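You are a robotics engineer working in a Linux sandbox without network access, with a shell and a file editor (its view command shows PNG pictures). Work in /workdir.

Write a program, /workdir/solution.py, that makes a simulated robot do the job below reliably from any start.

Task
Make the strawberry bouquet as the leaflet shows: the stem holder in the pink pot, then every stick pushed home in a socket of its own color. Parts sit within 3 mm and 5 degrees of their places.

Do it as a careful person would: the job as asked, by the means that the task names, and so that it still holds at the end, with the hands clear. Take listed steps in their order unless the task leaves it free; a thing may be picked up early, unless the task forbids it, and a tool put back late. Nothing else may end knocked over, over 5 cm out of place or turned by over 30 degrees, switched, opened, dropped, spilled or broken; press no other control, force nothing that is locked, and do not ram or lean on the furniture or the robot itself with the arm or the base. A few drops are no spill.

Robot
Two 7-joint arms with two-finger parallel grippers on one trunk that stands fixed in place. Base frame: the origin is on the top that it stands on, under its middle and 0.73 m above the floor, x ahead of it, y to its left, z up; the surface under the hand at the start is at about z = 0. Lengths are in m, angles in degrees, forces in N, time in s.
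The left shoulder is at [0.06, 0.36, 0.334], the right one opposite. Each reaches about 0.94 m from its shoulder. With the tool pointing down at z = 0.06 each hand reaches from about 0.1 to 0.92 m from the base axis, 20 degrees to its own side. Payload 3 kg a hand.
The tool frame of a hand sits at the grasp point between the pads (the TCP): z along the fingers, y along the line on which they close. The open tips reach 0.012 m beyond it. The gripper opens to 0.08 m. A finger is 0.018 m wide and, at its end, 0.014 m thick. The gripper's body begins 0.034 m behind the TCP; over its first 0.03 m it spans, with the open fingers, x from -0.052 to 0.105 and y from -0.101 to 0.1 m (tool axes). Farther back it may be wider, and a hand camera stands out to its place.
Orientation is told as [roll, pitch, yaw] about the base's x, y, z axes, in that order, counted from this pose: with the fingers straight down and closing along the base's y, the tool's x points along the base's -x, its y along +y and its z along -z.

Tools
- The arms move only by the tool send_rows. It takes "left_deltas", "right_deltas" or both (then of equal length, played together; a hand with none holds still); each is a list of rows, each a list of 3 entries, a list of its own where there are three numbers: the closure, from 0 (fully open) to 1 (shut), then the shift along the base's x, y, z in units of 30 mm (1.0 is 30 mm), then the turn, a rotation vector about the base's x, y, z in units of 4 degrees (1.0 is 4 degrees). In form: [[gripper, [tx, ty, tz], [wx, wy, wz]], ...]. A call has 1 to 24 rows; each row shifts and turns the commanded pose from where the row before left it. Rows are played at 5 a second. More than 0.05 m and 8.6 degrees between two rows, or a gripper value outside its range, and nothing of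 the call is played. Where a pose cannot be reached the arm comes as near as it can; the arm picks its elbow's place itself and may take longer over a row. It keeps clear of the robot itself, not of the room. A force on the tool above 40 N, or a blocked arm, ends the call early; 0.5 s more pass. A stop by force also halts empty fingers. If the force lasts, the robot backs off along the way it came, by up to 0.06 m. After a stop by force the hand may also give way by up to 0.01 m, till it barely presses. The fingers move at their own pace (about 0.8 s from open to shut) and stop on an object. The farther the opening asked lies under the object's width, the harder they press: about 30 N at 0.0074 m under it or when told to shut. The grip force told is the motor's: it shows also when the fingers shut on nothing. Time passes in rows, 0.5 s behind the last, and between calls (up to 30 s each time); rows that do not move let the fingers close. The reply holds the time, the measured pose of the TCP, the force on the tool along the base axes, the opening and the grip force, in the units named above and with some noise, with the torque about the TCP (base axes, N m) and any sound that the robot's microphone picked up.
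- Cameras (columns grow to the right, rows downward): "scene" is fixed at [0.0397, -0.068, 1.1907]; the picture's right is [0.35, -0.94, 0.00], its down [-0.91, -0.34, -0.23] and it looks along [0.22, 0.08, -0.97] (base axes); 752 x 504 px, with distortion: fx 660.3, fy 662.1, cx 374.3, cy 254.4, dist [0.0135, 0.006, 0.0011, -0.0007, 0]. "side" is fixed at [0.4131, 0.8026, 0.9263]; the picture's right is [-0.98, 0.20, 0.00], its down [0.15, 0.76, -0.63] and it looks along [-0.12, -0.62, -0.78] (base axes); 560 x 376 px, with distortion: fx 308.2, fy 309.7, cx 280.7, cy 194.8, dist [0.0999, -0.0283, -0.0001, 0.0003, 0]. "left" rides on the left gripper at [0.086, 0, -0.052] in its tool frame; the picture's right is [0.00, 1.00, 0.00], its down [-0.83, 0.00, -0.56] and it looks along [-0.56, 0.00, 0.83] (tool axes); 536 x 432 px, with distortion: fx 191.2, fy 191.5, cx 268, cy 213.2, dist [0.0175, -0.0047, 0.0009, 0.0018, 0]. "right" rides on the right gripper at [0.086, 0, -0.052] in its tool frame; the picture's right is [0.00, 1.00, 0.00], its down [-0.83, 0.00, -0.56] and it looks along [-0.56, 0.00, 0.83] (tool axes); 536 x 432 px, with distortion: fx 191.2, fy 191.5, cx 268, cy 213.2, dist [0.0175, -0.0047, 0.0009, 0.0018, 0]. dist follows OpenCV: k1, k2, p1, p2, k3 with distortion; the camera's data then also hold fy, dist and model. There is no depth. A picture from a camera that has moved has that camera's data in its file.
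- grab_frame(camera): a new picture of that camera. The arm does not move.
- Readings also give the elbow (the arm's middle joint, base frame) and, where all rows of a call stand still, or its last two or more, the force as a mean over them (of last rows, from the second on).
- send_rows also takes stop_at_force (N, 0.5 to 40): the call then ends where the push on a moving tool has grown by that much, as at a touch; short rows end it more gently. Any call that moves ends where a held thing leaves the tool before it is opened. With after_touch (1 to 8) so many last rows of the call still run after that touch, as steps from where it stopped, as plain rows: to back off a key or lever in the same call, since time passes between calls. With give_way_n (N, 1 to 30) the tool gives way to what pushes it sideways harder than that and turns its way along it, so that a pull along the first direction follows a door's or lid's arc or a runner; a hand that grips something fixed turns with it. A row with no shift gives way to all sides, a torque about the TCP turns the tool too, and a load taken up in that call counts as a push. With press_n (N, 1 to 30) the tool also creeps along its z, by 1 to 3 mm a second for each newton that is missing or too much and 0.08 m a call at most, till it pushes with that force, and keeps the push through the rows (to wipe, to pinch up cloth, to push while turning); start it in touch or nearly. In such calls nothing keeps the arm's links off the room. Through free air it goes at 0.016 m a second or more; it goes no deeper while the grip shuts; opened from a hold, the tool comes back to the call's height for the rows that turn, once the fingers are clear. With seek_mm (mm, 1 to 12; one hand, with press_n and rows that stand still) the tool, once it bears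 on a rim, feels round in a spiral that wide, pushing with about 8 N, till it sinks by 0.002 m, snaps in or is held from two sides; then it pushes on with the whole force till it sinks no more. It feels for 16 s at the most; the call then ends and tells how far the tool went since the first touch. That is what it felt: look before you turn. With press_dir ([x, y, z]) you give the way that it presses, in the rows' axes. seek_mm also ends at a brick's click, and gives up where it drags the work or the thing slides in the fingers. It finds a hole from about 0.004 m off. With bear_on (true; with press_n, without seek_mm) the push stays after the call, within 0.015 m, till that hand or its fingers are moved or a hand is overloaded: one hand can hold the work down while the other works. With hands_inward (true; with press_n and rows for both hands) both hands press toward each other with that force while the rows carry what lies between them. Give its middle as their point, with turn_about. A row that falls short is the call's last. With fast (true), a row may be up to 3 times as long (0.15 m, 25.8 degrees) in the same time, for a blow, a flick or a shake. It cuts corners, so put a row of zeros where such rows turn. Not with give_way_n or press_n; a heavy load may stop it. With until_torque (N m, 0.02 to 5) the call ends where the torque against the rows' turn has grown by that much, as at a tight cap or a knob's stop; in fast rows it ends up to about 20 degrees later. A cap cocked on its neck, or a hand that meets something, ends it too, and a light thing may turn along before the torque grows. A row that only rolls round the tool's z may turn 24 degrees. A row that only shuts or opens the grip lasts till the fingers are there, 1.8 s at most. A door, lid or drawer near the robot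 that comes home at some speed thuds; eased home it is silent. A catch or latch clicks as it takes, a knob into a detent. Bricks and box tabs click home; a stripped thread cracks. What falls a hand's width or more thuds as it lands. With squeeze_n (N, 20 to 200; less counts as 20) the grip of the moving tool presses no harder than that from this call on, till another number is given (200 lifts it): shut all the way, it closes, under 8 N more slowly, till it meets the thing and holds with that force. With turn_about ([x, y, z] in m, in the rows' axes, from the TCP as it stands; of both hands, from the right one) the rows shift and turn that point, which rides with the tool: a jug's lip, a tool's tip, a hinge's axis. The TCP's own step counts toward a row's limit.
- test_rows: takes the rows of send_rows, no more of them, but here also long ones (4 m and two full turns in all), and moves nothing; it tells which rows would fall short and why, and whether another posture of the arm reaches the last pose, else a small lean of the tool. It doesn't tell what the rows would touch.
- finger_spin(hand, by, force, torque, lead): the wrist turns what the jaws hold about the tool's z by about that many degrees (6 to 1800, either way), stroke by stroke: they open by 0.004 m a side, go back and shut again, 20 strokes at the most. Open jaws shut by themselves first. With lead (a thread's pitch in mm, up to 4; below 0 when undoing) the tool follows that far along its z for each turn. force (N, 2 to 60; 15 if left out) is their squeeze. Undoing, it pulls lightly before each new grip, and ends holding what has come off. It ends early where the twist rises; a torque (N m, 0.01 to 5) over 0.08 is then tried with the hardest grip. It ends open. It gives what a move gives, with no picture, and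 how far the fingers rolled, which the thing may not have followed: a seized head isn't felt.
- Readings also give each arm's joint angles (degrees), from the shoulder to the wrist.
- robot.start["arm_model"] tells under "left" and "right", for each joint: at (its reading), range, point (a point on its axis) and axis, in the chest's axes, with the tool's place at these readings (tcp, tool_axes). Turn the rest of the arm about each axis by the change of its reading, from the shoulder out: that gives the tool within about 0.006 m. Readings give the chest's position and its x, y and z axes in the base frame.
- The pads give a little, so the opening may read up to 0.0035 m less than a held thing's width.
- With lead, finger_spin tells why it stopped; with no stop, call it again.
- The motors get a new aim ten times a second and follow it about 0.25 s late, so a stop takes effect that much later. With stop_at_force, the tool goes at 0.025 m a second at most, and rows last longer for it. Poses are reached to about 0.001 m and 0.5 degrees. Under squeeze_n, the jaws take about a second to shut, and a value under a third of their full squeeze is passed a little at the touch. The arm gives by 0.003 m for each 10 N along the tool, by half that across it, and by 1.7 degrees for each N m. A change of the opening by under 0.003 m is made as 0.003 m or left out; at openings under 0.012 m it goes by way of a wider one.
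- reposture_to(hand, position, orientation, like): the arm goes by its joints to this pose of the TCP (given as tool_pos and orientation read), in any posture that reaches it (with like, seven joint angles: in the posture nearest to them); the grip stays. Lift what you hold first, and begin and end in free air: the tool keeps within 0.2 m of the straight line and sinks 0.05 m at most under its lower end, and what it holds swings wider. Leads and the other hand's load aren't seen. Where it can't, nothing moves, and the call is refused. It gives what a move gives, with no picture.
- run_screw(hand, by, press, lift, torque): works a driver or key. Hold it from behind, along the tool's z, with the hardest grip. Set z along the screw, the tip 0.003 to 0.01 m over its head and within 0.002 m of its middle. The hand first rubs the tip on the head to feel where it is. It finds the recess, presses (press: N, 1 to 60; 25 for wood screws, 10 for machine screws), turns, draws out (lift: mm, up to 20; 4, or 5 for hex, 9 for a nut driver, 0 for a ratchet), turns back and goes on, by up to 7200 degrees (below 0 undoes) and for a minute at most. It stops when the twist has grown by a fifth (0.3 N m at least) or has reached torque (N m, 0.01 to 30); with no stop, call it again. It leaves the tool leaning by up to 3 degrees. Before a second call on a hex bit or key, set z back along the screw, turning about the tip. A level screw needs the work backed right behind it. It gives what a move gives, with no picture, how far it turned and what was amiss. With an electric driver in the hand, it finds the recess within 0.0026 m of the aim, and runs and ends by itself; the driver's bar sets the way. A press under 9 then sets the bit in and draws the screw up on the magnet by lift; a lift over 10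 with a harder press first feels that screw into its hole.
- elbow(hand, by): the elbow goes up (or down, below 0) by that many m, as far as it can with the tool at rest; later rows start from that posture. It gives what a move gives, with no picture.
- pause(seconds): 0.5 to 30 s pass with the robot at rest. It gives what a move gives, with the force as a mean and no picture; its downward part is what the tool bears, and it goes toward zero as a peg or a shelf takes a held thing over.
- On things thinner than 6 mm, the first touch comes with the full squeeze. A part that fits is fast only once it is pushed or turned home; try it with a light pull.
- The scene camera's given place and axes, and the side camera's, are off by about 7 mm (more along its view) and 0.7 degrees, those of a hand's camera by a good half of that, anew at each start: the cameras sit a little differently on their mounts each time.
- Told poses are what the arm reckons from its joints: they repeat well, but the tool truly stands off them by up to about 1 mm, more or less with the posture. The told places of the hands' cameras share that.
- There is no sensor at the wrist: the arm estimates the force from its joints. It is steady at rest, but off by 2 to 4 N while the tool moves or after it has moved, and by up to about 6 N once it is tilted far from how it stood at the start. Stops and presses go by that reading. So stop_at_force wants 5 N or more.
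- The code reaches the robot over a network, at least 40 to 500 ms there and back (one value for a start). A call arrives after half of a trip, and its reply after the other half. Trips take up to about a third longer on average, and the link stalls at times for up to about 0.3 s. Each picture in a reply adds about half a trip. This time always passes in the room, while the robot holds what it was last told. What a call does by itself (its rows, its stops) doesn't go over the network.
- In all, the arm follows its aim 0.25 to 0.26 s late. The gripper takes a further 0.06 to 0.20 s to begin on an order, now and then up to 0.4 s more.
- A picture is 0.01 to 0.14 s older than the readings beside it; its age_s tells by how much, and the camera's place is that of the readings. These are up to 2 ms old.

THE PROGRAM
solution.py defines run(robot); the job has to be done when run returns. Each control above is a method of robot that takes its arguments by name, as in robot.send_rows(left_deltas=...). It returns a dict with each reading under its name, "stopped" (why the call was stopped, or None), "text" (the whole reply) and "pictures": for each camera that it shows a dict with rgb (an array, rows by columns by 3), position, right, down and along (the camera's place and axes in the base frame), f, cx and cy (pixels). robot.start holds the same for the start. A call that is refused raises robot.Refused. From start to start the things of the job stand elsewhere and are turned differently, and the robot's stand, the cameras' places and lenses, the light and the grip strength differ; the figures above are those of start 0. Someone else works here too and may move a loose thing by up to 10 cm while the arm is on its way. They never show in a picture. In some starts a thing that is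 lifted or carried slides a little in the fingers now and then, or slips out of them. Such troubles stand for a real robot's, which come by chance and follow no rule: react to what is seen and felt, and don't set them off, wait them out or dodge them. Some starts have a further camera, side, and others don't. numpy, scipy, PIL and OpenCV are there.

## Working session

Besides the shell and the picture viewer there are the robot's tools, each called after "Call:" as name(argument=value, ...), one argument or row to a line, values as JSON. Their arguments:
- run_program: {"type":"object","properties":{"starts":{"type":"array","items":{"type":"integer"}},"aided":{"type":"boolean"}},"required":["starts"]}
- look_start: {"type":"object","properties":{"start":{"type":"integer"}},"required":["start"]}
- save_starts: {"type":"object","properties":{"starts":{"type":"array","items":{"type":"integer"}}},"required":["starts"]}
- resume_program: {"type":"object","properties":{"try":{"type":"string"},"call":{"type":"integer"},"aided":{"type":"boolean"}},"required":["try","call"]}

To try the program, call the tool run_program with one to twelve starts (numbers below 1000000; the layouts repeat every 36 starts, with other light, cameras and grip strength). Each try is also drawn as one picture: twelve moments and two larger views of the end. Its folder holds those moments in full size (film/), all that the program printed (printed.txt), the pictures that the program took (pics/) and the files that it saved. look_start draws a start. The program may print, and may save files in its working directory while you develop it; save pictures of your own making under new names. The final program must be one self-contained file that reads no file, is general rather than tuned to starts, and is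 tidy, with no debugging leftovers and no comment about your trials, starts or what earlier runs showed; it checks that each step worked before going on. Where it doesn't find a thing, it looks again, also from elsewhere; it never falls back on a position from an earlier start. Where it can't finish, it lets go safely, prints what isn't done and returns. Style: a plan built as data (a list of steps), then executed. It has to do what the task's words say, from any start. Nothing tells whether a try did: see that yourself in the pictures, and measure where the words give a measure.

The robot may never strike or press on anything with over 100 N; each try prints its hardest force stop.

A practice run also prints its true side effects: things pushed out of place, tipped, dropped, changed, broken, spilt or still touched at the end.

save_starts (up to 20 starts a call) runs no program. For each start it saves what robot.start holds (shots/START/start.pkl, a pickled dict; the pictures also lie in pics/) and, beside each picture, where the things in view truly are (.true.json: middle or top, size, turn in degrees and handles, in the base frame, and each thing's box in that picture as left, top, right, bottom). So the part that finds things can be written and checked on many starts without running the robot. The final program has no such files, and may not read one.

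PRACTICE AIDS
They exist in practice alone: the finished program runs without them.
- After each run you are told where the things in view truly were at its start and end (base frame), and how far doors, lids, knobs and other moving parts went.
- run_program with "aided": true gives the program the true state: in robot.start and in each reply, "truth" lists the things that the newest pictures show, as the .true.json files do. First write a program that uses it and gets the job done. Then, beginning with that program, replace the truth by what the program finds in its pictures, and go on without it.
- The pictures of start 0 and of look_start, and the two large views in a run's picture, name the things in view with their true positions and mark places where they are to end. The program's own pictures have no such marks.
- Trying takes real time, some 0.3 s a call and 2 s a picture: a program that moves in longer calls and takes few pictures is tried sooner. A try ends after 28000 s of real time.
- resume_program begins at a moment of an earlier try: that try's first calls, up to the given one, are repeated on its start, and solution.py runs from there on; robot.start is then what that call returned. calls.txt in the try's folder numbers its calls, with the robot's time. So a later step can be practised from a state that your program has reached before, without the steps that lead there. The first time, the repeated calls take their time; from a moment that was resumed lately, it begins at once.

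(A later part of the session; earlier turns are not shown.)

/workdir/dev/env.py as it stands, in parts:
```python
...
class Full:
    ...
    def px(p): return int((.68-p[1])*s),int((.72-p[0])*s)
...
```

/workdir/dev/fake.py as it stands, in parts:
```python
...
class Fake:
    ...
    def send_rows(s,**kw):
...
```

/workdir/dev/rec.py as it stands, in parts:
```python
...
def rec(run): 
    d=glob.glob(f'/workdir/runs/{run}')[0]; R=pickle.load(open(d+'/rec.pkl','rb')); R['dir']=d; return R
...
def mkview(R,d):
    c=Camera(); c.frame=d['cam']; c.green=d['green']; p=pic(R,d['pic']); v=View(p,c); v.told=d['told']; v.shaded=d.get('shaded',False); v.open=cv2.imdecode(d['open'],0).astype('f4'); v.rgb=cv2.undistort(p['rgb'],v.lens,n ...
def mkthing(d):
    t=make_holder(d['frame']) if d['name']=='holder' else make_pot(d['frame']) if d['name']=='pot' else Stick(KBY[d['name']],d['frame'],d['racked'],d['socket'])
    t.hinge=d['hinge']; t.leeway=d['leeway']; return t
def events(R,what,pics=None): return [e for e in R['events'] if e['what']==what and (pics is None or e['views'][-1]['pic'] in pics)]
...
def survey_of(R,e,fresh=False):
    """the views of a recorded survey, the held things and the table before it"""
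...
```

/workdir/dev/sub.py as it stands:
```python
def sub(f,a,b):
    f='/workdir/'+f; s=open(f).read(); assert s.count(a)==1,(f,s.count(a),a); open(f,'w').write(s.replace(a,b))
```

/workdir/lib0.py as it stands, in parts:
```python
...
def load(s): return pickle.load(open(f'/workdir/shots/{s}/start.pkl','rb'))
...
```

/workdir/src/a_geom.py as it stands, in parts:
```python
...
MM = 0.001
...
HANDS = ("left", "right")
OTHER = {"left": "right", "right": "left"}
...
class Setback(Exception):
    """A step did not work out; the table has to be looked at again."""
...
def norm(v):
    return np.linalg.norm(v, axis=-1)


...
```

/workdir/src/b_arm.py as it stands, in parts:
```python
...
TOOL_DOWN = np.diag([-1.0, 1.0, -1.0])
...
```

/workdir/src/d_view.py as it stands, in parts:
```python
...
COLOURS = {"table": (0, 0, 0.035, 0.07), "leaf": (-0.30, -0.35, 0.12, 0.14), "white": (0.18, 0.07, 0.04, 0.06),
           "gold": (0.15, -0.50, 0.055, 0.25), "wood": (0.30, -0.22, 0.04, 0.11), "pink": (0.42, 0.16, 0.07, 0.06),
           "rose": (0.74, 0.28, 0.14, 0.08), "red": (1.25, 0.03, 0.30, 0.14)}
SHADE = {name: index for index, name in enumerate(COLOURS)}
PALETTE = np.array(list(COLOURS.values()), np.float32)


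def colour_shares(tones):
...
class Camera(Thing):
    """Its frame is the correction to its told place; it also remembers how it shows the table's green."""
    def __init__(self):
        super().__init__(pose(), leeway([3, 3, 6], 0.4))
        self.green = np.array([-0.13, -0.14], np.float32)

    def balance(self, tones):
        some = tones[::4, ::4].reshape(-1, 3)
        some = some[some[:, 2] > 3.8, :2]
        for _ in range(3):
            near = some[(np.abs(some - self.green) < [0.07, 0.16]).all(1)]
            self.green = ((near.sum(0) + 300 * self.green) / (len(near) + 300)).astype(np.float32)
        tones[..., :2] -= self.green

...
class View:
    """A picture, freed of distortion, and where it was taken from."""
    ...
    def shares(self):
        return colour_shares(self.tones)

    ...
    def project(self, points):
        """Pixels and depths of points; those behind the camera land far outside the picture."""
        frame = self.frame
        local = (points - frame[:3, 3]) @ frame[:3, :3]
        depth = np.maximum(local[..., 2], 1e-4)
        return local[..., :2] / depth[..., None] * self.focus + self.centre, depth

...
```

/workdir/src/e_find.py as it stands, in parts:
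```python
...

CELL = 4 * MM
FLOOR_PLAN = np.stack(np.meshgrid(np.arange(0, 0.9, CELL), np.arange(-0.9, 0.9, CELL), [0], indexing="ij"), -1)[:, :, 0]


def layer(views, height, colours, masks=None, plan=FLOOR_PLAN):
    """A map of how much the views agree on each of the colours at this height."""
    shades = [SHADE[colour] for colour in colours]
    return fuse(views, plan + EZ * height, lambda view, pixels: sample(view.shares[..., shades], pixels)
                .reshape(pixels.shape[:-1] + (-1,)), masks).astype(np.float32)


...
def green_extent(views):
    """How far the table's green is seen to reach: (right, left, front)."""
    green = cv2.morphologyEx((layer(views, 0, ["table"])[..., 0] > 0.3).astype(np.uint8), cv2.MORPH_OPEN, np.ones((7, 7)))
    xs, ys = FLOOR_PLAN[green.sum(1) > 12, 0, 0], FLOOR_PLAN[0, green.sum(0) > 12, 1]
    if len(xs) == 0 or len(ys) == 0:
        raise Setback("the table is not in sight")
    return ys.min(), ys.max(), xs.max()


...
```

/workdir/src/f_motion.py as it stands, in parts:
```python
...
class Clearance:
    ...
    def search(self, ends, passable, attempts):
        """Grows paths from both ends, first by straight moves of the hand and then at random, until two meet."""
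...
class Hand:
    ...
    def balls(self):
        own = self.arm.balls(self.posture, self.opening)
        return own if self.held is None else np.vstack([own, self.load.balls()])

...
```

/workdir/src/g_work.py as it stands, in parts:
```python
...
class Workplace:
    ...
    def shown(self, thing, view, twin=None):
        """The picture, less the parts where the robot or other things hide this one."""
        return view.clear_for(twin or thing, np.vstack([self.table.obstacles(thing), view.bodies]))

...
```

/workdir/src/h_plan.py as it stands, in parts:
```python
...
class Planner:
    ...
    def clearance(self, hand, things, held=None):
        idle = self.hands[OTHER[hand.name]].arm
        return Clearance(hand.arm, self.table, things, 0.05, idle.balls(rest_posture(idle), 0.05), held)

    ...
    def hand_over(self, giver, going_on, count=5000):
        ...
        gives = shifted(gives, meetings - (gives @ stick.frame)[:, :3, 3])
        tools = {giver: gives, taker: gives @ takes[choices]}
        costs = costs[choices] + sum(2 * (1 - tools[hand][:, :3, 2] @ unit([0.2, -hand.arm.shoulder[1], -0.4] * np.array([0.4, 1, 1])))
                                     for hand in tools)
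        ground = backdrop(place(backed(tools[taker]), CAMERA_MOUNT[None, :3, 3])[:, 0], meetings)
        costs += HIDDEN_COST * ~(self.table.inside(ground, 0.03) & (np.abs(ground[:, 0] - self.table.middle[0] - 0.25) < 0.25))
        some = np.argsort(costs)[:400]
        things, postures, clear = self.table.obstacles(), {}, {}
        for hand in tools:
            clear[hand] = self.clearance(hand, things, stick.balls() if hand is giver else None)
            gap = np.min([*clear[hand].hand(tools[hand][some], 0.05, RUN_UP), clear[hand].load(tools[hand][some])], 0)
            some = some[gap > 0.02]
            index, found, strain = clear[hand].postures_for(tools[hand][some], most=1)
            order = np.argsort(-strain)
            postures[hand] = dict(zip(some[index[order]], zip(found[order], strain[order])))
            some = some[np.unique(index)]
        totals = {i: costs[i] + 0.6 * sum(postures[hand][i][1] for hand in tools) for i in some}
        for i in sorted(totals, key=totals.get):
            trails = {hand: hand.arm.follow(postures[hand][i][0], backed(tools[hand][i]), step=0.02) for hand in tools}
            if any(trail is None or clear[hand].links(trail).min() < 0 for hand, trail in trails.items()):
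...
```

```bash
cd /workdir; sed -n 30,45p dev/rec.py; cat > /tmp/a.py <<'EOF'
exec(open('/workdir/dev/rec.py').read())
R=rec('018_start61'); ims=[]
for n,p in R['start']['pictures'].items():
    v=View(p,Camera()); print(n,v.camera.green.round(2)); 
    ims.append(np.vstack([cv2.resize(np.asarray(p['rgb'])[...,::-1],(330,250)),cv2.resize(cv2.cvtColor((v.shares[...,0]*255).astype('u1'),cv2.COLOR_GRAY2BGR),(330,250))]))
cv2.imwrite('v/a.png',np.hstack(ims))
R=rec('018_start64')
for e in events(R,'survey'): print(e['pics'],{h:c[1].round(2) for h,c in e['cams'].items()})
EOF
python3 /tmp/a.py 2>&1 | tail -20
```

```text
    """the views of a recorded survey, the held things and the table before it"""
    P=_Replay(R); W=Job(P); n=0; V=[]
    S=events(R,'survey'); i=[x['calls'] for x in S].index(e['calls'])
    if i and not fresh:
        for h in HANDS: W.cameras[h].frame,W.cameras[h].green=S[i-1]['cams'][h]
    for h,d in zip(HANDS,e['held']):
        if d: W.hands[h].held=mkthing(d)
    for c,kw,rep in R['calls'][:e['calls']]:
        if c!='grab_frame': W.readings=rep; continue
        n+=1
        if n>=e['pics'][0]:
            P.n=n; v=W.look(W.hands[kw['camera']]); v.paint_balls(v.open,v.bodies,MM); p=pic(R,n); v.rgb=cv2.undistort(p['rgb'],v.lens,np.array(p['dist'])); v.pic=n; v.truth=rep.get('truth'); V.append(v)
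    return V,[h.held for h in W.hands.values() if h.held]
scene [-0.16 -0.1 ]
right [-0.16 -0.13]
left [-0.05 -0.03]
side [-0.19 -0.08]
(1, 14) {'left': array([-0.13, -0.17], dtype=float32), 'right': array([-0.12, -0.15], dtype=float32)}
(17, 30) {'left': array([-0.13, -0.17], dtype=float32), 'right': array([-0.12, -0.15], dtype=float32)}
(56, 69) {'left': array([ 0.02, -0.1 ], dtype=float32), 'right': array([-0.12, -0.15], dtype=float32)}
(70, 83) {'left': array([ 0.01, -0.05], dtype=float32), 'right': array([-0.13, -0.13], dtype=float32)}
```

View /workdir/v/a.png

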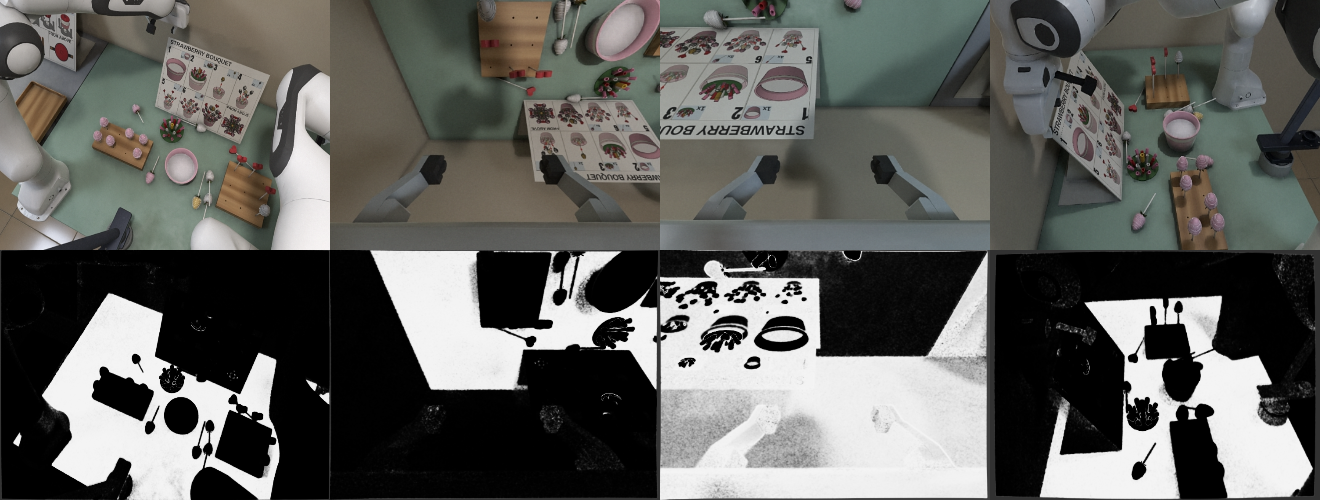

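```bash
cd /workdir; cat > /tmp/a.py <<'EOF'
exec(open('/workdir/dev/rec.py').read())
from lib0 import load
class C0(Camera):
    def balance(s,t): pass
ROSES=np.arange(-0.4,0.15,0.01); img=[]; G=[]
SS=[load(k) for k in range(36)]+[rec(d.split('/')[-1])['start'] for d in sorted(glob.glob('runs/01[78]*'))]
for S in SS:
  for n,p in S['pictures'].items():
    v=View(p,C0()); some=v.tones[::4,::4].reshape(-1,3); some=some[some[:,2]>3.8]
    h=np.histogram(some[:,0],ROSES)[0]/len(v.tones[::4,::4].reshape(-1,3)); img.append(np.clip(np.sqrt(h)*700,0,255))
im=np.array(img).reshape(len(SS),4,-1).transpose(0,1,2).reshape(len(SS),-1).astype('u1'); im=cv2.resize(im,None,fx=6,fy=8,interpolation=0)
for i in range(4):
    for r in (10,20,30,40): im[:,(54*i+r)*6]=120
    im[:,54*i*6]=255
cv2.imwrite('v/a.png',im); print(list(S['pictures']))
EOF
python3 /tmp/a.py 2>&1 | tail -20
```

```text
['scene', 'right', 'left', 'side']
```

View /workdir/v/a.png

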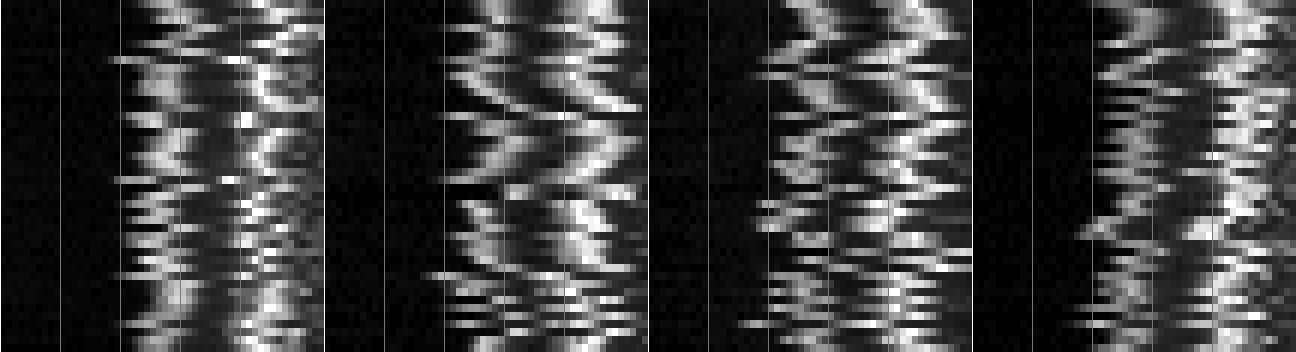

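```bash
cd /workdir; cat > /tmp/e3.py <<'EOF'
exec(open('dev/sub.py').read())
sub('src/d_view.py','''        self.green = np.array([-0.13, -0.14], np.float32)

    def balance(self, tones):
        some = tones[::4, ::4].reshape(-1, 3)
        some = some[some[:, 2] > 3.8, :2]
        for _ in range(3):
            near = some[(np.abs(some - self.green) < [0.07, 0.16]).all(1)]
            self.green = ((near.sum(0) + 300 * self.green) / (len(near) + 300)).astype(np.float32)
''','''        self.green, self.counts = np.array([-0.13, -0.14], np.float32), np.zeros(len(ROSES) - 1)

    def balance(self, tones):
        """Counts the tones from the table's colour: the greenest of those that this camera has often shown."""
        some = tones[::4, ::4].reshape(-1, 3)
        some = some[some[:, 2] > 3.8, :2]
        self.counts += np.histogram(some[:, 0], ROSES)[0]
        rose = ROSES[1 + np.argmax(ndimage.gaussian_filter1d(self.counts, 1) * np.exp(-ROSES[1:] / 0.05))]
        for _ in range(3):
            near = some[(np.abs(some - [rose, self.green[1]]) < [0.06, 0.16]).all(1)]
            self.green = ((near.sum(0) + 300 * self.green) / (len(near) + 300)).astype(np.float32)
''')
sub('src/d_view.py',"PALETTE = np.array(list(COLOURS.values()), np.float32)\n","PALETTE = np.array(list(COLOURS.values()), np.float32)\nROSES = np.arange(-0.27, 0.05, 0.01)  # where a camera may show the table's green\n")
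sub('src/e_find.py','''    green = cv2.morphologyEx((layer(views, 0, ["table"])[..., 0] > 0.3).astype(np.uint8), cv2.MORPH_OPEN, np.ones((7, 7)))
    xs, ys = FLOOR_PLAN[green.sum(1) > 12, 0, 0], FLOOR_PLAN[0, green.sum(0) > 12, 1]
    if len(xs) == 0 or len(ys) == 0:
        raise Setback("the table is not in sight")
    return ys.min(), ys.max(), xs.max()
''','''    green, xs, ys = np.minimum(layer(views, 0, ["table"])[..., 0], 0.4), FLOOR_PLAN[:, 0, 0], FLOOR_PLAN[0, :, 1]
    ahead, aside = (ndimage.gaussian_filter1d(green.mean(axis), 2, order=1) for axis in (1, 0))
    front = xs[np.argmin(ahead * (xs > 0.55))]
    left = ys[np.argmin(aside - np.interp(ys - TABLE_WIDTH, ys, aside, 0))]
    return left - TABLE_WIDTH, left, front
''')
sub('src/e_find.py',"CELL = 4 * MM\n","CELL = 4 * MM\nTABLE_WIDTH = 1.24\n")
sub('src/h_plan.py','''        for hand in tools:
            clear[hand] = self.clearance(hand, things, stick''','''        for hand in tools:
            if len(some) == 0:
                return None
            clear[hand] = self.clearance(hand, things, stick''')
EOF
python3 /tmp/e3.py; cat > /tmp/a.py <<'EOF'
exec(open('/workdir/dev/rec.py').read())
from lib0 import load
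SS=[(k,load(k)) for k in range(36)]+[(d[-2:],rec(d.split('/')[-1])['start']) for d in sorted(glob.glob('runs/01[78]*'))]
for k,S in SS:
    V={n:View(p,Camera()) for n,p in S['pictures'].items()}
    a=np.array(green_extent(list(V.values())))[1:]; b=np.array(green_extent([v for n,v in V.items() if n!='side']))[1:]
    print(k,(a*1e3).round().astype(int),'' if np.abs(a-b).max()<.009 else b,end=';')
print()
for run in ('018_start64','018_start65','017_start41'):
  R=rec(run)
  for e in events(R,'survey')[:4]:
    V,_=survey_of(R,e,fresh=True); print(np.round(green_extent(V),3),np.round(e['walls'],3),V[0].camera.green.round(2),V[-1].camera.green.round(2))
EOF
python3 /tmp/a.py 2>&1 | tail -20
```

```text
0 [576 744] [0.592 0.744];1 [584 744] ;2 [480 736] ;3 [580 744] ;4 [580 748] ;5 [480 740] ;6 [588 740] ;7 [528 744] ;8 [688 744] ;9 [680 744] ;10 [584 744] ;11 [588 744] ;12 [584 748] ;13 [584 748] ;14 [580 744] ;15 [584 744] ;16 [584 736] ;17 [580 744] ;18 [576 740] ;19 [632 692] ;20 [580 748] ;21 [576 744] ;22 [520 744] ;23 [480 744] ;24 [580 748] ;25 [488 748] ;26 [580 744] ;27 [676 740] ;28 [480 748] ;29 [568 752] ;30 [576 740] ;31 [676 744] ;32 [580 744] ;33 [572 740] ;34 [580 748] ;35 [584 748] ;37 [584 748] ;38 [480 744] ;40 [584 744] ;41 [484 744] ;61 [480 740] ;62 [580 744] ;64 [472 744] ;65 [584 744] ;
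[-0.76  0.48  0.74] [-0.764  0.484  0.748] [-0.13 -0.17] [-0.12 -0.15]
[-0.764  0.476  0.748] [-0.756  0.48   0.74 ] [-0.13 -0.17] [-0.12 -0.15]
[-0.764  0.476  0.748] [-0.756  0.84   0.84 ] [-0.14 -0.17] [-0.12 -0.15]
[-0.756  0.484  0.748] [-0.632  0.896  0.896] [-0.14 -0.15] [-0.13 -0.13]
[-0.656  0.584  0.736] [-0.652  0.58   0.736] [-0.1  -0.23] [-0.14 -0.17]
[-0.656  0.584  0.736] [-0.656  0.58   0.744] [-0.1  -0.23] [-0.13 -0.18]
[-0.656  0.584  0.736] [-0.656  0.58   0.744] [-0.1  -0.23] [-0.13 -0.17]
[-0.656  0.584  0.736] [-0.656  0.58   0.744] [-0.11 -0.23] [-0.13 -0.18]
[-0.756  0.484  0.748] [-0.756  0.48   0.744] [-0.12 -0.18] [-0.08 -0.18]
[-0.756  0.484  0.748] [-0.76   0.48   0.744] [-0.11 -0.18] [-0.08 -0.18]
[-0.756  0.484  0.748] [-0.76   0.48   0.744] [-0.11 -0.19] [-0.08 -0.18]
[-0.756  0.484  0.748] [-0.76   0.48   0.744] [-0.11 -0.18] [-0.08 -0.18]
```

```bash
cd /workdir; grep -v "see#\|hold#\|  off \|touch short" runs/018_start65/log.txt | cut -c1-150 | awk '!/^[0-9]+ +(shut|stands.*True)/' | tail -75; grep -o '"[a-z_ ]*sound[^,]*,' runs/018_start65/*.txt | head -3
```

```text
50 SURVEY pics 1-14 sticks 17 loose 9 planted 0 seated False
50   PICK left holder [.45,.11,.0] set [0,0,0,0,0,0,0] cost 0.1 exit 1 call 36
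84   SET DOWN [.313,-.056,.097] call 46
94   PICK left gold [.329,-.29,.119] set [0,0,315,0,4,0,8] cost 0.7 exit 1 call 51
114   INSERT left 0 cost 0.0 call 59
132   PICK left white [.329,-.227,.12] set [0,-10,90,0,4,0,8] cost 0.6 exit 1 call 70
158   INSERT left 4 cost -0.0 call 80
175   PICK left white [.27,-.292,.119] set [0,20,345,0,4,0,8] cost 0.6 exit 1 call 90
193   INSERT left 1 cost 0.1 call 98
210   PICK left white [.274,-.352,.119] set [0,-20,105,0,4,0,8] cost 0.8 exit 1 call 108
235   INSERT left 2 cost 0.0 call 118
251   PICK left white [.279,-.173,.016] set [85,90,195,0,2,0,9] cost 5.3 exit 1 call 128
281   TAKE right white [.365,.056,.374] set [0,10,210,0,4,0,8] cost 0.6 exit None call 143
296   INSERT right 3 cost 0.1 call 150
318   PICK right red [.451,-.299,.014] set [70,90,90,0,2,0,9] cost 4.4 exit 1 call 161
352   TAKE left red [.466,-.046,.393] set [0,10,180,0,4,0,8] cost 1.3 exit None call 176
372   INSERT left 5 cost 0.0 call 184
Setback: the next thing is out of reach.
446 SURVEY pics 50-63 sticks 17 loose 7 planted 6 seated True
Setback: the next thing is out of reach.
512 SURVEY pics 64-77 sticks 17 loose 7 planted 6 seated True
Setback: the next thing is out of reach.
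579 SURVEY pics 78-91 sticks 17 loose 7 planted 6 seated True
Setback: the next thing is out of reach.
643 SURVEY pics 92-105 sticks 17 loose 7 planted 6 seated True
Setback: the next thing is out of reach.
711 SURVEY pics 106-119 sticks 17 loose 7 planted 6 seated True
Setback: the next thing is out of reach.
779 SURVEY pics 120-133 sticks 17 loose 7 planted 6 seated True
779   PICK right red [.483,-.158,.011] set [64,89,78,12,8,0,6] cost 8.0 exit 2 call 428
820   TAKE left red [.345,-.07,.392] set [0,30,0,0,4,0,8] cost 1.5 exit None call 443
835   INSERT left 5 cost 0.1 call 450
Setback: the next thing is out of reach.
912 SURVEY pics 141-154 sticks 17 loose 6 planted 7 seated True
912   PICK right red [.493,-.113,.007] set [98,96,91,2,7,3,9] cost 9.8 exit 1 call 503
951   TAKE left red [.407,-.037,.36] set [0,-20,180,0,4,0,8] cost 1.1 exit None call 517
969   INSERT left 6 cost 0.0 call 525
989   PICK left red [.159,-.241,.007] set [0,-91,-90,35,7,0,6] cost 14.6 exit 2 call 537
993    stop: refused: it found no way there; nothing moved
Another way is needed: the left hand was held up (refused: it found no way there; nothing moved).
993   PICK left red [.159,-.241,.007] set [0,-90,-90,34,7,2,8] cost 19.2 exit 2 call 539
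1027   TAKE right red [.487,-.004,.317] set [55,110,330,0,2,0,9] cost 5.6 exit None call 556
1063   TAKE left red [.443,-.111,.396] set [0,20,0,0,4,0,8] cost 1.3 exit None call 572
1081   INSERT left 7 cost 0.3 call 580
1105   PICK right pink [.328,.269,.091] set [0,-10,60,0,4,0,8] cost 0.6 exit 1 call 592
1134   INSERT right 13 cost 0.0 call 603
1153   PICK left pink [.331,.213,.092] set [0,-10,0,0,4,0,8] cost 0.7 exit 1 call 614
1181   INSERT left 14 cost 0.1 call 625
1199   PICK left pink [.272,.15,.091] set [0,-10,300,0,4,0,8] cost 0.7 exit 1 call 637
1228   INSERT left 15 cost 0.1 call 649
1248   PICK right pink [.269,.213,.092] set [0,-20,30,0,4,0,8] cost 0.6 exit 1 call 660
1273   INSERT right 9 cost 0.1 call 671
1289   PICK left pink [.571,.344,.018] set [0,60,165,0,4,0,8] cost 3.4 exit 1 call 681
1327   TAKE right pink [.431,-.048,.372] set [55,-90,105,0,2,0,9] cost 5.4 exit None call 697
1359   TAKE left pink [.321,.008,.364] set [0,-20,285,0,4,0,8] cost 1.5 exit None call 710
1376   INSERT left 16 cost 0.1 call 717
1398   PICK right pink [.331,.305,.047] set [40,90,165,0,2,0,9] cost 3.7 exit 1 call 730
1430   TAKE left pink [.358,-.004,.321] set [0,-10,165,0,4,0,8] cost 1.0 exit None call 746
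1446   INSERT left 10 cost 0.4 call 753
1463   PICK right pink [.194,.096,.016] set [40,90,135,0,2,0,9] cost 4.5 exit 2 call 763
1500   TAKE left pink [.484,.113,.302] set [0,-20,150,0,4,0,8] cost 1.4 exit None call 782
1518   INSERT left 11 cost 0.6 call 790
1535   PICK left pink [.455,.196,.017] set [40,-90,315,0,2,0,9] cost 4.0 exit 1 call 800
1559   TAKE right pink [.376,-.006,.396] set [0,-30,150,0,4,0,8] cost 1.4 exit None call 811
1576   INSERT right 12 cost 0.0 call 819
Another way is needed: the stick has slid in the fingers.
1585   INSERT right 12 cost 0.0 call 825
Another way is needed: the stick has slid in the fingers.
1589   INSERT right 12 cost 0.0 call 830
1660 SURVEY pics 219-232 sticks 17 loose 0 planted 17 seated True
```

```bash
cd /workdir; cat > /tmp/a.py <<'EOF'
exec(open('/workdir/dev/rec.py').read())
import re,collections
R=rec('018_start65'); print(list(R['calls'][50][2].keys())); 
for i,(c,kw,r) in enumerate(R['calls']):
    t=r.get('text','')
    m=[l for l in t.splitlines() if re.search('sound|heard|crack|snap',l,re.I)]
    if m: print(i,r.get('time_s'),c,m[0][:140])
for i,(c,kw,r) in enumerate(R['calls']):
    if c=='send_rows' and 'squeeze_n' in kw:
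        h='left' if 'left_deltas' in kw else 'right'
        if kw[h+'_deltas'][0][0]==1 and i>590: print(i,r['time_s'],h,kw['squeeze_n'],r[h+'_opening'],r[h+'_grip_force'],r[h+'_force'])
EOF
python3 /tmp/a.py 2>&1 | tail -40; ls runs/018_start65; awk '$1>=1289 && $1<=1465' runs/018_start65/log.txt | cut -c1-150
```

```text
['stopped', 'text', 'taken', 'truth', 'pictures']
599 1126.2 right 20 0.0326 17.3 [1.8, -1.1, 1.1]
621 1173.5 left 20 0.0329 16.9 [0.3, -2.0, 1.3]
645 1221.2 left 20 0.0317 16.8 [-1.3, -2.0, 1.9]
667 1266.2 right 20 0.0322 18.0 [-0.2, -0.4, 0.1]
688 1306.4 left 20 0.0331 18.0 [-1.1, -0.2, 0.7]
698 1333.5 right 200 0.0024 41.1 [-0.2, -1.2, 1.0]
711 1365.5 left 20 0.0307 17.9 [-0.3, -2.1, 0.4]
738 1415.0 right 200 0.0026 40.8 [-0.1, -1.1, -1.6]
747 1437.0 left 20 0.0312 17.1 [4.3, -3.0, 1.2]
771 1480.8 right 200 0.0024 41.6 [-0.6, -2.4, -0.2]
783 1506.9 left 20 0.0312 18.6 [0.9, -2.6, 1.0]
804 1545.7 left 200 0.0026 41.2 [-0.6, -0.8, -0.3]
812 1565.9 right 20 0.031 17.9 [-0.8, 0.5, 1.2]
calls.txt
film
film.png
log.txt
pics
printed.txt
rec.pkl
solution.py
1289     stands#189 True ev 0.56 [.59,.5,.83] lean 2.4  err [-0.9,0.9,-1.8] tilt -1
1289   PICK left pink [.571,.344,.018] set [0,60,165,0,4,0,8] cost 3.4 exit 1 call 681
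1300     see#190 pink  ev 0.83 [.81,.86,.83] d [0.2,-0.6,-0.6] 0deg err [0.1,-0.3,1.7] tilt -0
1306     shut 33.1 of 35.0
1327     see#191 pink  ev 0.54 [.62,.38,.84] d [-0.4,-1.5,0.4] 1deg err [-1.0,0.0,-0.3] tilt 1
1327   TAKE right pink [.431,-.048,.372] set [55,-90,105,0,2,0,9] cost 5.4 exit None call 697
1333     shut 2.4 of 4.0
1359     see#192 pink  ev 0.60 [.65,.5,.79] d [-0.4,-0.7,-0.1] 0deg err [-1.2,-1.5,-0.8] tilt 0
1359   TAKE left pink [.321,.008,.364] set [0,-20,285,0,4,0,8] cost 1.5 exit None call 710
1365     shut 30.7 of 35.0
1376     hold#193 was 0.15 ev 0.65 [.61,.73,.84] at [-0.4,0.7,1.7] tip [-28.7,1.3,82.6] err [-0.6,0.7,-0.3] tilt 1 dtip [-0.6,1.7,-0.7] TIP
1376   INSERT left 16 cost 0.1 call 717
1387     hold#194 was 0.53 ev 0.61 [.53,.76,.79] dtip [-0.2,-0.7,0.4] 
1387     see#194 pot  ev 0.67 [] d [0.8,-0.3,0.1] 0deg err [0.5,0.1,0.1]
1387     see#194 holder  ev 0.33 [] d [0.1,-0.1,-0.1] 0deg err [0.3,0.1,-0.7]
1390     hold#195 was 0.49 ev 0.58 [.56,.63,.79] dtip [-2.2,-0.5,-0.1] 
1390     see#195 pot  ev 0.68 [] d [0.7,-0.3,0.0] 0deg err [0.4,0.1,0.0]
1390     see#195 holder  ev 0.36 [] d [0.1,0.2,0.1] 0deg err [0.3,0.4,-0.5]
1390     off [0.0,0.6,5.6] ang 0.2
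1394     touch short 8.1
1398     stands#196 True ev 0.61 [.66,.5,.8] lean 4.1  err [1.1,0.2,-2.5] tilt 0
1398   PICK right pink [.331,.305,.047] set [40,90,165,0,2,0,9] cost 3.7 exit 1 call 730
1409     see#197 pink  ev 0.69 [.6,.88,.5] d [-0.1,-1.1,-0.2] 0deg err [-0.8,0.5,0.7] tilt -0
1415     shut 2.6 of 4.0
1430     see#198 pink  ev 0.66 [.73,.5,.84] d [-0.6,1.0,-0.2] 0deg err [-0.3,-0.5,0.2] tilt 0
1430   TAKE left pink [.358,-.004,.321] set [0,-10,165,0,4,0,8] cost 1.0 exit None call 746
1437     shut 31.2 of 35.0
1446     hold#199 was 0.55 ev 0.66 [.59,.8,.81] at [-0.6,0.0,3.1] tip [-13.8,-0.9,87.8] err [0.1,0.2,-0.8] tilt 1 dtip [1.3,-0.7,1.2] TIP
1446   INSERT left 10 cost 0.4 call 753
1451     hold#200 was 0.69 ev 0.71 [.65,.84,.66] dtip [0.0,0.2,0.1] 
1451     see#200 pot  ev 0.72 [] d [0.3,0.1,-0.1] 0deg err [0.0,0.5,-0.1]
1451     see#200 holder  ev 0.32 [] d [-0.3,0.1,0.1] 0deg err [-0.4,0.7,-0.5]
1454     hold#201 was 0.67 ev 0.68 [.63,.79,.63] dtip [0.5,0.1,0.1] 
1454     see#201 pot  ev 0.75 [] d [0.3,0.0,-0.2] 0deg err [0.0,0.4,-0.2]
1454     see#201 holder  ev 0.35 [] d [-0.3,0.2,0.1] 0deg err [-0.5,0.7,-0.6]
1454     off [-0.7,0.2,5.5] ang 0.4
1458     touch short 7.6
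1463     stands#202 True ev 0.65 [.71,.54,.84] lean 3.3  err [-0.6,0.7,-2.1] tilt -0
1463   PICK right pink [.194,.096,.016] set [40,90,135,0,2,0,9] cost 4.5 exit 2 call 763
```

```bash
cd /workdir; cat runs/018_start65/printed.txt | tail -5 | cut -c1-200; cat > /tmp/a.py <<'EOF'
exec(open('/workdir/dev/rec.py').read())
R=rec('018_start65'); print(R['calls'][747][2]['text'][:900])
for i,(c,kw,r) in enumerate(R['calls']):
    if c!='grab_frame' and (735<=i<=761):
        print(i,r['time_s'],c[:4],kw.get('hand') or [k[:5] for k in kw if 'deltas' in k],kw.get('squeeze_n',''),kw.get('stop_at_force',''),*[(r[h+'_opening'],r[h+'_grip_force'],r[h+'_force'],np.round(norm(np.array(r[h+'_moment'])),1).item()) for h in HANDS],(r['stopped'] or '')[20:60])
EOF
python3 /tmp/a.py 2>&1 | tail -50
```

```text
Setback: the next thing is out of reach.
Another way is needed: the left hand was held up (refused: it found no way there; nothing moved).
Another way is needed: the stick has slid in the fingers.
Another way is needed: the stick has slid in the fingers.
t 1660 cpu 165 calls 879 pics 232
time_s: 1437.0
left_tool_pos: [0.3573, -0.0015, 0.322]
left_orientation: [25.1, 44.9, 105.8]
left_force: [4.3, -3.0, 1.2]
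left_mean force: [2.36, -2.81, 0.92]
left_moment: [0.41, -0.14, 0.01]
left_opening: 0.0312
left_grip_force: 17.1
left_joint angles: [34.6, -17.4, 3.4, 146.5, 66.3, 53.1, 89.4]
left_elbow: [0.0439, 0.365, 0.6599]
right_tool_pos: [0.3466, -0.029, 0.2907]
right_orientation: [26.7, -48.3, 66.9]
right_force: [-2.9, -1.6, 0.1]
right_mean force: [-1.49, -1.65, -0.3]
right_moment: [0.2, -0.33, 0.01]
right_opening: 0.0024
right_grip_force: 41.1
right_joint angles: [27.1, -20.9, 9.2, 154.8, 78.1, 51.2, -99.2]
right_elbow: [0.0221, -0.3651, 0.658]
left joints allow a turn about the tool's z of: [300.0, -30.0]
chest position: [-0.0, 0.0, 0.334]
chest axes: [[1.0, 0.0, 0.0], [0.0, 1.0, 0.0], [0.0, 0.0, 1.0]]
head pan, tilt: [-5.2, 62.6]
735 1409.6 send ['right'] 200  (0.0406, 0.0, [0.8, -1.4, 2.0], 0.2) (0.0223, 0.1, [0.2, 0.1, 0.2], 0.2) 
737 1413.9 send ['right']  7 (0.0406, 0.1, [0.7, -1.3, 1.9], 0.2) (0.0223, 0.1, [0.0, -1.4, -2.0], 0.1) 
738 1415.0 send ['right'] 200  (0.0406, 0.0, [0.9, -1.4, 1.9], 0.2) (0.0026, 40.8, [-0.1, -1.1, -1.6], 0.1) 
739 1420.2 send ['right']  15 (0.0406, 0.1, [0.9, -1.4, 1.9], 0.3) (0.0026, 40.9, [1.6, -2.0, 1.8], 0.2) 
740 1423.1 repo right   (0.0406, 0.1, [0.8, -1.5, 2.1], 0.3) (0.0026, 41.2, [2.1, 0.0, -0.5], 0.3) 
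741 1425.4 repo right   (0.0406, 0.1, [0.6, -1.4, 2.1], 0.3) (0.0026, 40.6, [-0.4, -1.6, -0.5], 0.2) 
742 1426.6 send ['left_'] 200  (0.0506, 0.0, [0.7, -1.4, 2.2], 0.3) (0.0026, 40.6, [-0.3, -1.6, -0.4], 0.2) 
743 1428.8 repo left   (0.0506, 0.1, [0.7, -2.0, 1.7], 0.4) (0.0026, 41.0, [-0.4, -1.5, -0.6], 0.2) 
744 1430.9 repo left   (0.0506, 0.0, [-0.1, -2.2, 0.9], 0.4) (0.0026, 41.2, [-0.6, -1.6, -0.7], 0.3) 
746 1435.1 send ['left_']  7 (0.0506, 0.1, [1.1, -2.1, 0.8], 0.3) (0.0026, 41.4, [-0.6, -1.5, -0.7], 0.3) 
747 1437.0 send ['left_'] 20  (0.0312, 17.1, [4.3, -3.0, 1.2], 0.4) (0.0024, 41.1, [-2.9, -1.6, 0.1], 0.4) 
748 1438.2 send ['right'] 200  (0.0307, 18.8, [1.2, -2.6, 1.2], 0.4) (0.0185, 0.0, [-0.6, -1.6, 0.0], 0.3) 
749 1441.8 send ['right']  20 (0.0307, 18.9, [1.1, -2.5, 1.1], 0.4) (0.0185, 0.0, [0.8, 0.6, -3.1], 0.3) 
750 1445.1 repo right   (0.0307, 18.7, [1.2, -2.5, 1.0], 0.4) (0.0185, 0.1, [1.2, 0.8, 0.3], 0.2) 
751 1446.8 repo left   (0.0307, 18.8, [0.2, -3.0, 1.8], 0.4) (0.0185, 0.2, [1.1, 0.4, 0.4], 0.2) 
753 1448.7 repo left   (0.0307, 18.4, [0.3, -2.1, 0.0], 0.3) (0.0185, 0.1, [1.1, 0.5, 0.4], 0.2) 
754 1451.5 repo left   (0.0307, 19.0, [0.7, -2.4, 1.1], 0.4) (0.0185, 0.1, [1.2, 0.5, 0.4], 0.2) 
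756 1454.5 send ['left_']  7 (0.0307, 19.0, [0.2, -2.7, 2.3], 0.6) (0.0185, 0.1, [1.2, 0.5, 0.4], 0.2) 
758 1456.1 send ['left_']  7 (0.0307, 19.0, [0.1, -1.7, 1.9], 0.5) (0.0185, 0.0, [1.2, 0.5, 0.4], 0.2) 
759 1458.7 send ['left_']  7 (0.0307, 18.7, [0.3, -1.1, 1.1], 0.5) (0.0185, 0.0, [1.1, 0.5, 0.5], 0.2) ft hand): the force on the tool changed 
760 1459.8 send ['left_'] 200  (0.0408, 0.1, [-0.4, -1.1, 1.6], 0.4) (0.0185, 0.2, [1.1, 0.6, 0.5], 0.2) 
761 1463.6 send ['left_']  20 (0.0408, 0.1, [0.4, -1.8, -0.5], 0.3) (0.0185, 0.0, [1.0, 0.6, 0.5], 0.2) 
```

```bash
cd /workdir; cat > /tmp/a.py <<'EOF'
exec(open('/workdir/dev/rec.py').read())
R=rec('018_start65'); last=None
for i,(c,kw,r) in enumerate(R['calls']):
    if c=='grab_frame':
        p=[x for x in r['truth'] if x['name'].startswith('pink straw')]
        d=[x for x in p if norm(np.array(x['centre'])-[0.321,0.28,0.056])<.018 and x['tilt']>30]
        if d and (last is None or d[0]['centre']!=last): print(i,d[0]['centre'],d[0]['tilt'],[k for k in d[0]] if last is None else ''); last=d[0]['centre']
    elif 596<=i<=601: print(i,r['time_s'],c[:4],kw.get('hand') or [k[:5] for k in kw if 'deltas' in k],kw.get('squeeze_n',''),kw.get('stop_at_force',''),*[(r[h+'_opening'],r[h+'_grip_force'],r[h+'_force'],r[h+'_tool_pos']) for h in HANDS[1:]],(r['stopped'] or '')[20:60])
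# all head closings in all runs
for d in sorted(glob.glob('runs/01[1-8]*')):
    if not os.path.exists(d+'/rec.pkl'): continue
    R=rec(d.split('/')[-1]); g=[]
    for i,(c,kw,r) in enumerate(R['calls']):
        if c!='grab_frame':
            for h in HANDS:
                if r[h+'_opening']>.025 and r[h+'_grip_force']>5: g.append(r[h+'_grip_force'])
    if g: print(d[5:],max(g),end='; ')
EOF
python3 /tmp/a.py 2>&1 | tail -50
```

```text
3 [0.321, 0.28, 0.056] 112 ['name', 'centre', 'size', 'yaw', 'tilt', 'foot_top_z']
596 1120.2 send ['right'] 200  (0.0506, 0.0, [1.4, -3.0, 0.5], [0.3329, 0.2787, 0.163]) 
598 1124.2 send ['right']  7 (0.0506, 0.0, [1.3, -1.0, 1.1], [0.3289, 0.2688, 0.0941]) 
599 1126.2 send ['right'] 20  (0.0326, 17.3, [1.8, -1.1, 1.1], [0.3288, 0.2687, 0.094]) 
600 1131.3 send ['right']  15 (0.0326, 17.3, [0.0, 0.6, 0.8], [0.3267, 0.2667, 0.2049]) 
601 1134.1 repo right   (0.0326, 17.0, [1.5, 0.3, 0.6], [0.3465, 0.27, 0.2087]) 
013_start0 17.7; 013_start1 20.5; 013_start3 18.0; 013_start6 17.8; 015_start3 18.5; 015_start6 18.3; 016_start0 18.4; 016_start3 18.7; 016_start6 18.8; 017_start37 34.2; 017_start38 20.9; 017_start40 18.7; 017_start41 21.6; 018_start62 22.6; 018_start64 18.8; 018_start65 20.3; 
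```

```bash
cd /workdir; cat > /tmp/a.py <<'EOF'
exec(open('/workdir/dev/rec.py').read())
L=[]
for d in sorted(glob.glob('runs/01[1-8]*')):
    if not os.path.exists(d+'/rec.pkl'): continue
    R=rec(d.split('/')[-1]); prev=None
    for i,(c,kw,r) in enumerate(R['calls']):
        if c=='grab_frame': continue
        for h in HANDS:
            if r[h+'_opening']>.025 and r[h+'_grip_force']>21: print(d[5:],i,c,kw.get('squeeze_n'),r[h+'_opening'],r[h+'_grip_force'],prev[h+'_opening'])
            if kw.get('squeeze_n')==20 and h+'_deltas' in kw and r[h+'_opening']>.025:
                o=OTHER[h]; y=(Rotation.from_euler('xyz',r[h+'_orientation'],degrees=True).as_matrix()@TOOL_DOWN)[:,1]
                L.append((round(abs((np.array(r[h+'_force'])-prev[h+'_force'])@y),1).item(),d[5:8]+d[-2:],i,int(r[o+'_grip_force']>5),r[h+'_grip_force'],r[h+'_opening'],round(norm(np.array(r[h+'_tool_pos'])-prev[h+'_tool_pos'])*1e3,1).item(),round(norm(np.array(r[o+'_tool_pos'])-prev[o+'_tool_pos'])*1e3,1).item()))
        prev=r
print(len(L),sum(x[3] for x in L))
for x in sorted(L)[::-1][:12]: print(x)
print([x for x in L if x[1:3]==('01865',747)])
EOF
python3 /tmp/a.py 2>&1 | tail -30
```

```text
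018_start62 531 reposture_to None 0.0318 22.0 0.0318
018_start62 533 send_rows None 0.0318 22.2 0.0318
018_start62 535 send_rows None 0.0318 21.7 0.0318
018_start62 536 send_rows None 0.0318 22.0 0.0318
018_start62 557 send_rows 20 0.0324 22.2 0.051
018_start62 558 send_rows 200 0.0324 21.8 0.0324
018_start62 559 send_rows None 0.0324 21.8 0.0324
018_start62 560 reposture_to None 0.0324 22.0 0.0324
018_start62 561 reposture_to None 0.0324 21.6 0.0324
018_start62 563 reposture_to None 0.0324 21.8 0.0324
018_start62 564 reposture_to None 0.0324 22.1 0.0324
018_start62 565 reposture_to None 0.0321 21.4 0.0324
018_start62 566 reposture_to None 0.0321 21.6 0.0321
018_start62 568 send_rows None 0.0321 22.3 0.0321
018_start62 570 send_rows None 0.0321 21.8 0.0321
018_start62 571 send_rows None 0.0321 22.1 0.0321
132 48
(3.0, '01865', 747, 1, 17.1, 0.0312, 0.5, 0.6)
(2.8, '01737', 188, 1, 19.9, 0.0326, 0.3, 0.8)
(2.7, '01740', 154, 1, 18.1, 0.0328, 0.5, 1.1)
(2.7, '016t6', 422, 1, 16.9, 0.0313, 0.1, 0.8)
(2.3, '01862', 557, 1, 22.2, 0.0324, 0.6, 0.8)
(2.2, '01738', 198, 1, 17.5, 0.0328, 0.5, 0.3)
(2.1, '01865', 783, 1, 18.6, 0.0312, 1.3, 0.2)
(2.0, '01741', 528, 1, 20.6, 0.0321, 0.5, 0.7)
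(1.5, '01738', 392, 1, 17.1, 0.0312, 0.9, 0.2)
(1.4, '01865', 144, 1, 17.4, 0.0329, 0.6, 0.5)
(1.4, '016t0', 112, 0, 16.8, 0.0324, 0.6, 0.0)
(1.4, '015t6', 160, 1, 17.2, 0.0326, 0.6, 0.8)
[(3.0, '01865', 747, 1, 17.1, 0.0312, 0.5, 0.6)]
```

```bash
cd /workdir; ls runs/018_start65/film | tr '\n' ' '; cat > /tmp/a.py <<'EOF'
exec(open('/workdir/dev/rec.py').read())
R=rec('018_start65'); ims=[]
for e in R['events']:
    if 'views' in e and e['views'][-1]['pic'] in (197,198,199,202) and e['after']['name']=='pink':
        v=mkview(R,e['views'][-1]); t=mkthing(e['after']); px=v.project(t.balls()[:,:3])[0]; c=((px.min(0)+px.max(0))/2).clip(80,[456,352]).astype(int)
        ims.append(cv2.resize(np.clip(v.rgb[c[1]-80:c[1]+80,c[0]-80:c[0]+80,::-1]*1.3,0,255).astype('u1'),None,fx=2,fy=2,interpolation=cv2.INTER_CUBIC))
cv2.imwrite('v/a.png',np.hstack(ims))
EOF
python3 /tmp/a.py 2>&1 | tail -30
```

```text
00_0s.png 01_47s.png 02_95s.png 03_159s.png 04_257s.png 05_402s.png 06_556s.png 07_768s.png 08_949s.png 09_1172s.png 10_1371s.png 11_1660s.png 
```

View /workdir/v/a.png

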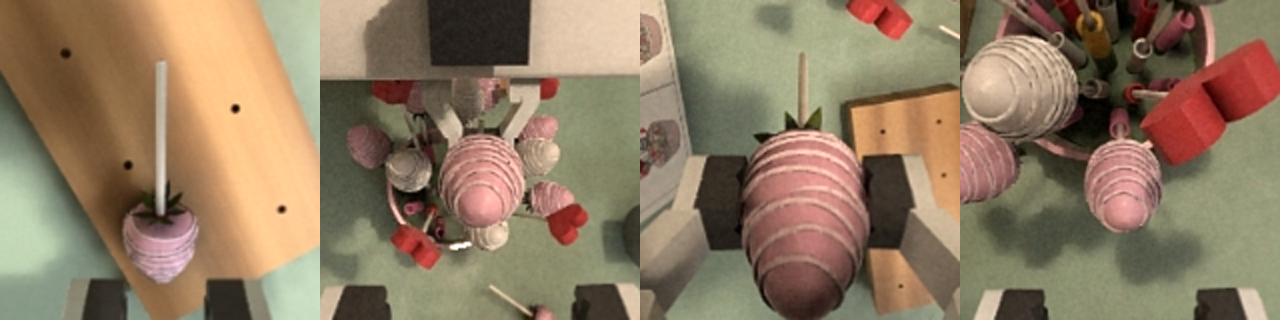

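```bash
cd /workdir; sed -n '746,749p' runs/018_start65/calls.txt; cat > solution.py <<'EOF'
def run(robot):
    print(robot.start['left_opening'], robot.start['right_opening'])
EOF
```

```text
746 1431.2 s grab_frame
747 1435.1 s send_rows
748 1437.0 s send_rows
749 1438.2 s send_rows
```

Call:
resume_program(
  try="018_start65",
  call=747,
)

```text
start 65: the program ran to its end; ended at 1434 s after 0 calls; force stops 0; side effects: posy pink0 is still touched; picture: runs/019_start65/film.png
truly, at the start (base frame, m): pink pot middle [0.313, -0.056, 0.038], turned -106.0 degrees; stem holder middle [0.449, 0.11, 0.028], turned -90.0 degrees; gold strawberry skewer middle [0.329, -0.29, 0.077], turned 121.0 degrees; white strawberry skewer middle [0.24, -0.187, 0.022], turned 136.0 degrees; white strawberry skewer middle [0.27, -0.291, 0.077], turned 18.0 degrees; white strawberry skewer middle [0.272, -0.351, 0.077], turned -60.0 degrees; white strawberry skewer middle [0.33, -0.229, 0.077], turned 124.0 degrees; pink strawberry skewer middle [0.321, 0.28, 0.056], turned 136.0 degrees; pink strawberry skewer middle [0.482, 0.193, 0.023], turned -94.0 degrees; pink strawberry skewer middle [0.27, 0.211, 0.063], turned 148.0 degrees; pink strawberry skewer middle [0.272, 0.149, 0.063], turned -6.0 degrees; pink strawberry skewer middle [0.594, 0.358, 0.022], turned -70.0 degrees; pink strawberry skewer middle [0.33, 0.269, 0.063], turned -129.0 degrees; pink strawberry skewer middle [0.331, 0.212, 0.063], turned -80.0 degrees; pink strawberry skewer middle [0.218, 0.081, 0.023], turned -121.0 degrees; chocolate heart pick middle [0.22, -0.293, 0.006], turned -173.0 degrees
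truly, at the end (base frame, m): pink pot middle [0.313, -0.056, 0.038], turned -106.0 degrees; stem holder middle [0.313, -0.055, 0.078], turned 143.0 degrees; gold strawberry skewer middle [0.316, -0.054, 0.15], turned 47.0 degrees; white strawberry skewer middle [0.308, -0.014, 0.124], turned -110.0 degrees; white strawberry skewer middle [0.319, -0.096, 0.124], turned -110.0 degrees; white strawberry skewer middle [0.354, -0.05, 0.124], turned -75.0 degrees; white strawberry skewer middle [0.272, -0.061, 0.124], turned -13.0 degrees; pink strawberry skewer middle [0.351, -0.02, 0.3], turned -144.0 degrees; pink strawberry skewer middle [0.482, 0.193, 0.023], turned -94.0 degrees; pink strawberry skewer middle [0.381, -0.073, 0.106], turned 103.0 degrees; pink strawberry skewer middle [0.295, -0.123, 0.106], turned -32.0 degrees; pink strawberry skewer middle [0.351, -0.12, 0.111], turned -51.0 degrees; pink strawberry skewer middle [0.245, -0.037, 0.106], turned -8.0 degrees; pink strawberry skewer middle [0.253, -0.091, 0.106], turned 117.0 degrees; pink strawberry skewer middle [0.218, 0.081, 0.023], turned -121.0 degrees; chocolate heart pick middle [0.266, -0.019, 0.129], turned 55.0 degrees
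0.0514 0.0026
```

```bash
cd /workdir; cat > solution.py <<'EOF'
def run(robot):
    Z=[0,0,0]
    r=robot.send_rows(left_deltas=[[1,Z,Z]],squeeze_n=20)
    print({k:r[k] for k in r if k.endswith(('force','opening','moment'))})
    r=robot.send_rows(right_deltas=[[0.77,Z,Z]],squeeze_n=200)
    r=robot.send_rows(left_deltas=[[1,Z,Z]],squeeze_n=28)
    r=robot.pause(seconds=1)
    print({k:r[k] for k in r if k.endswith(('force','opening','moment'))})
EOF
```

```text
(no output)
```

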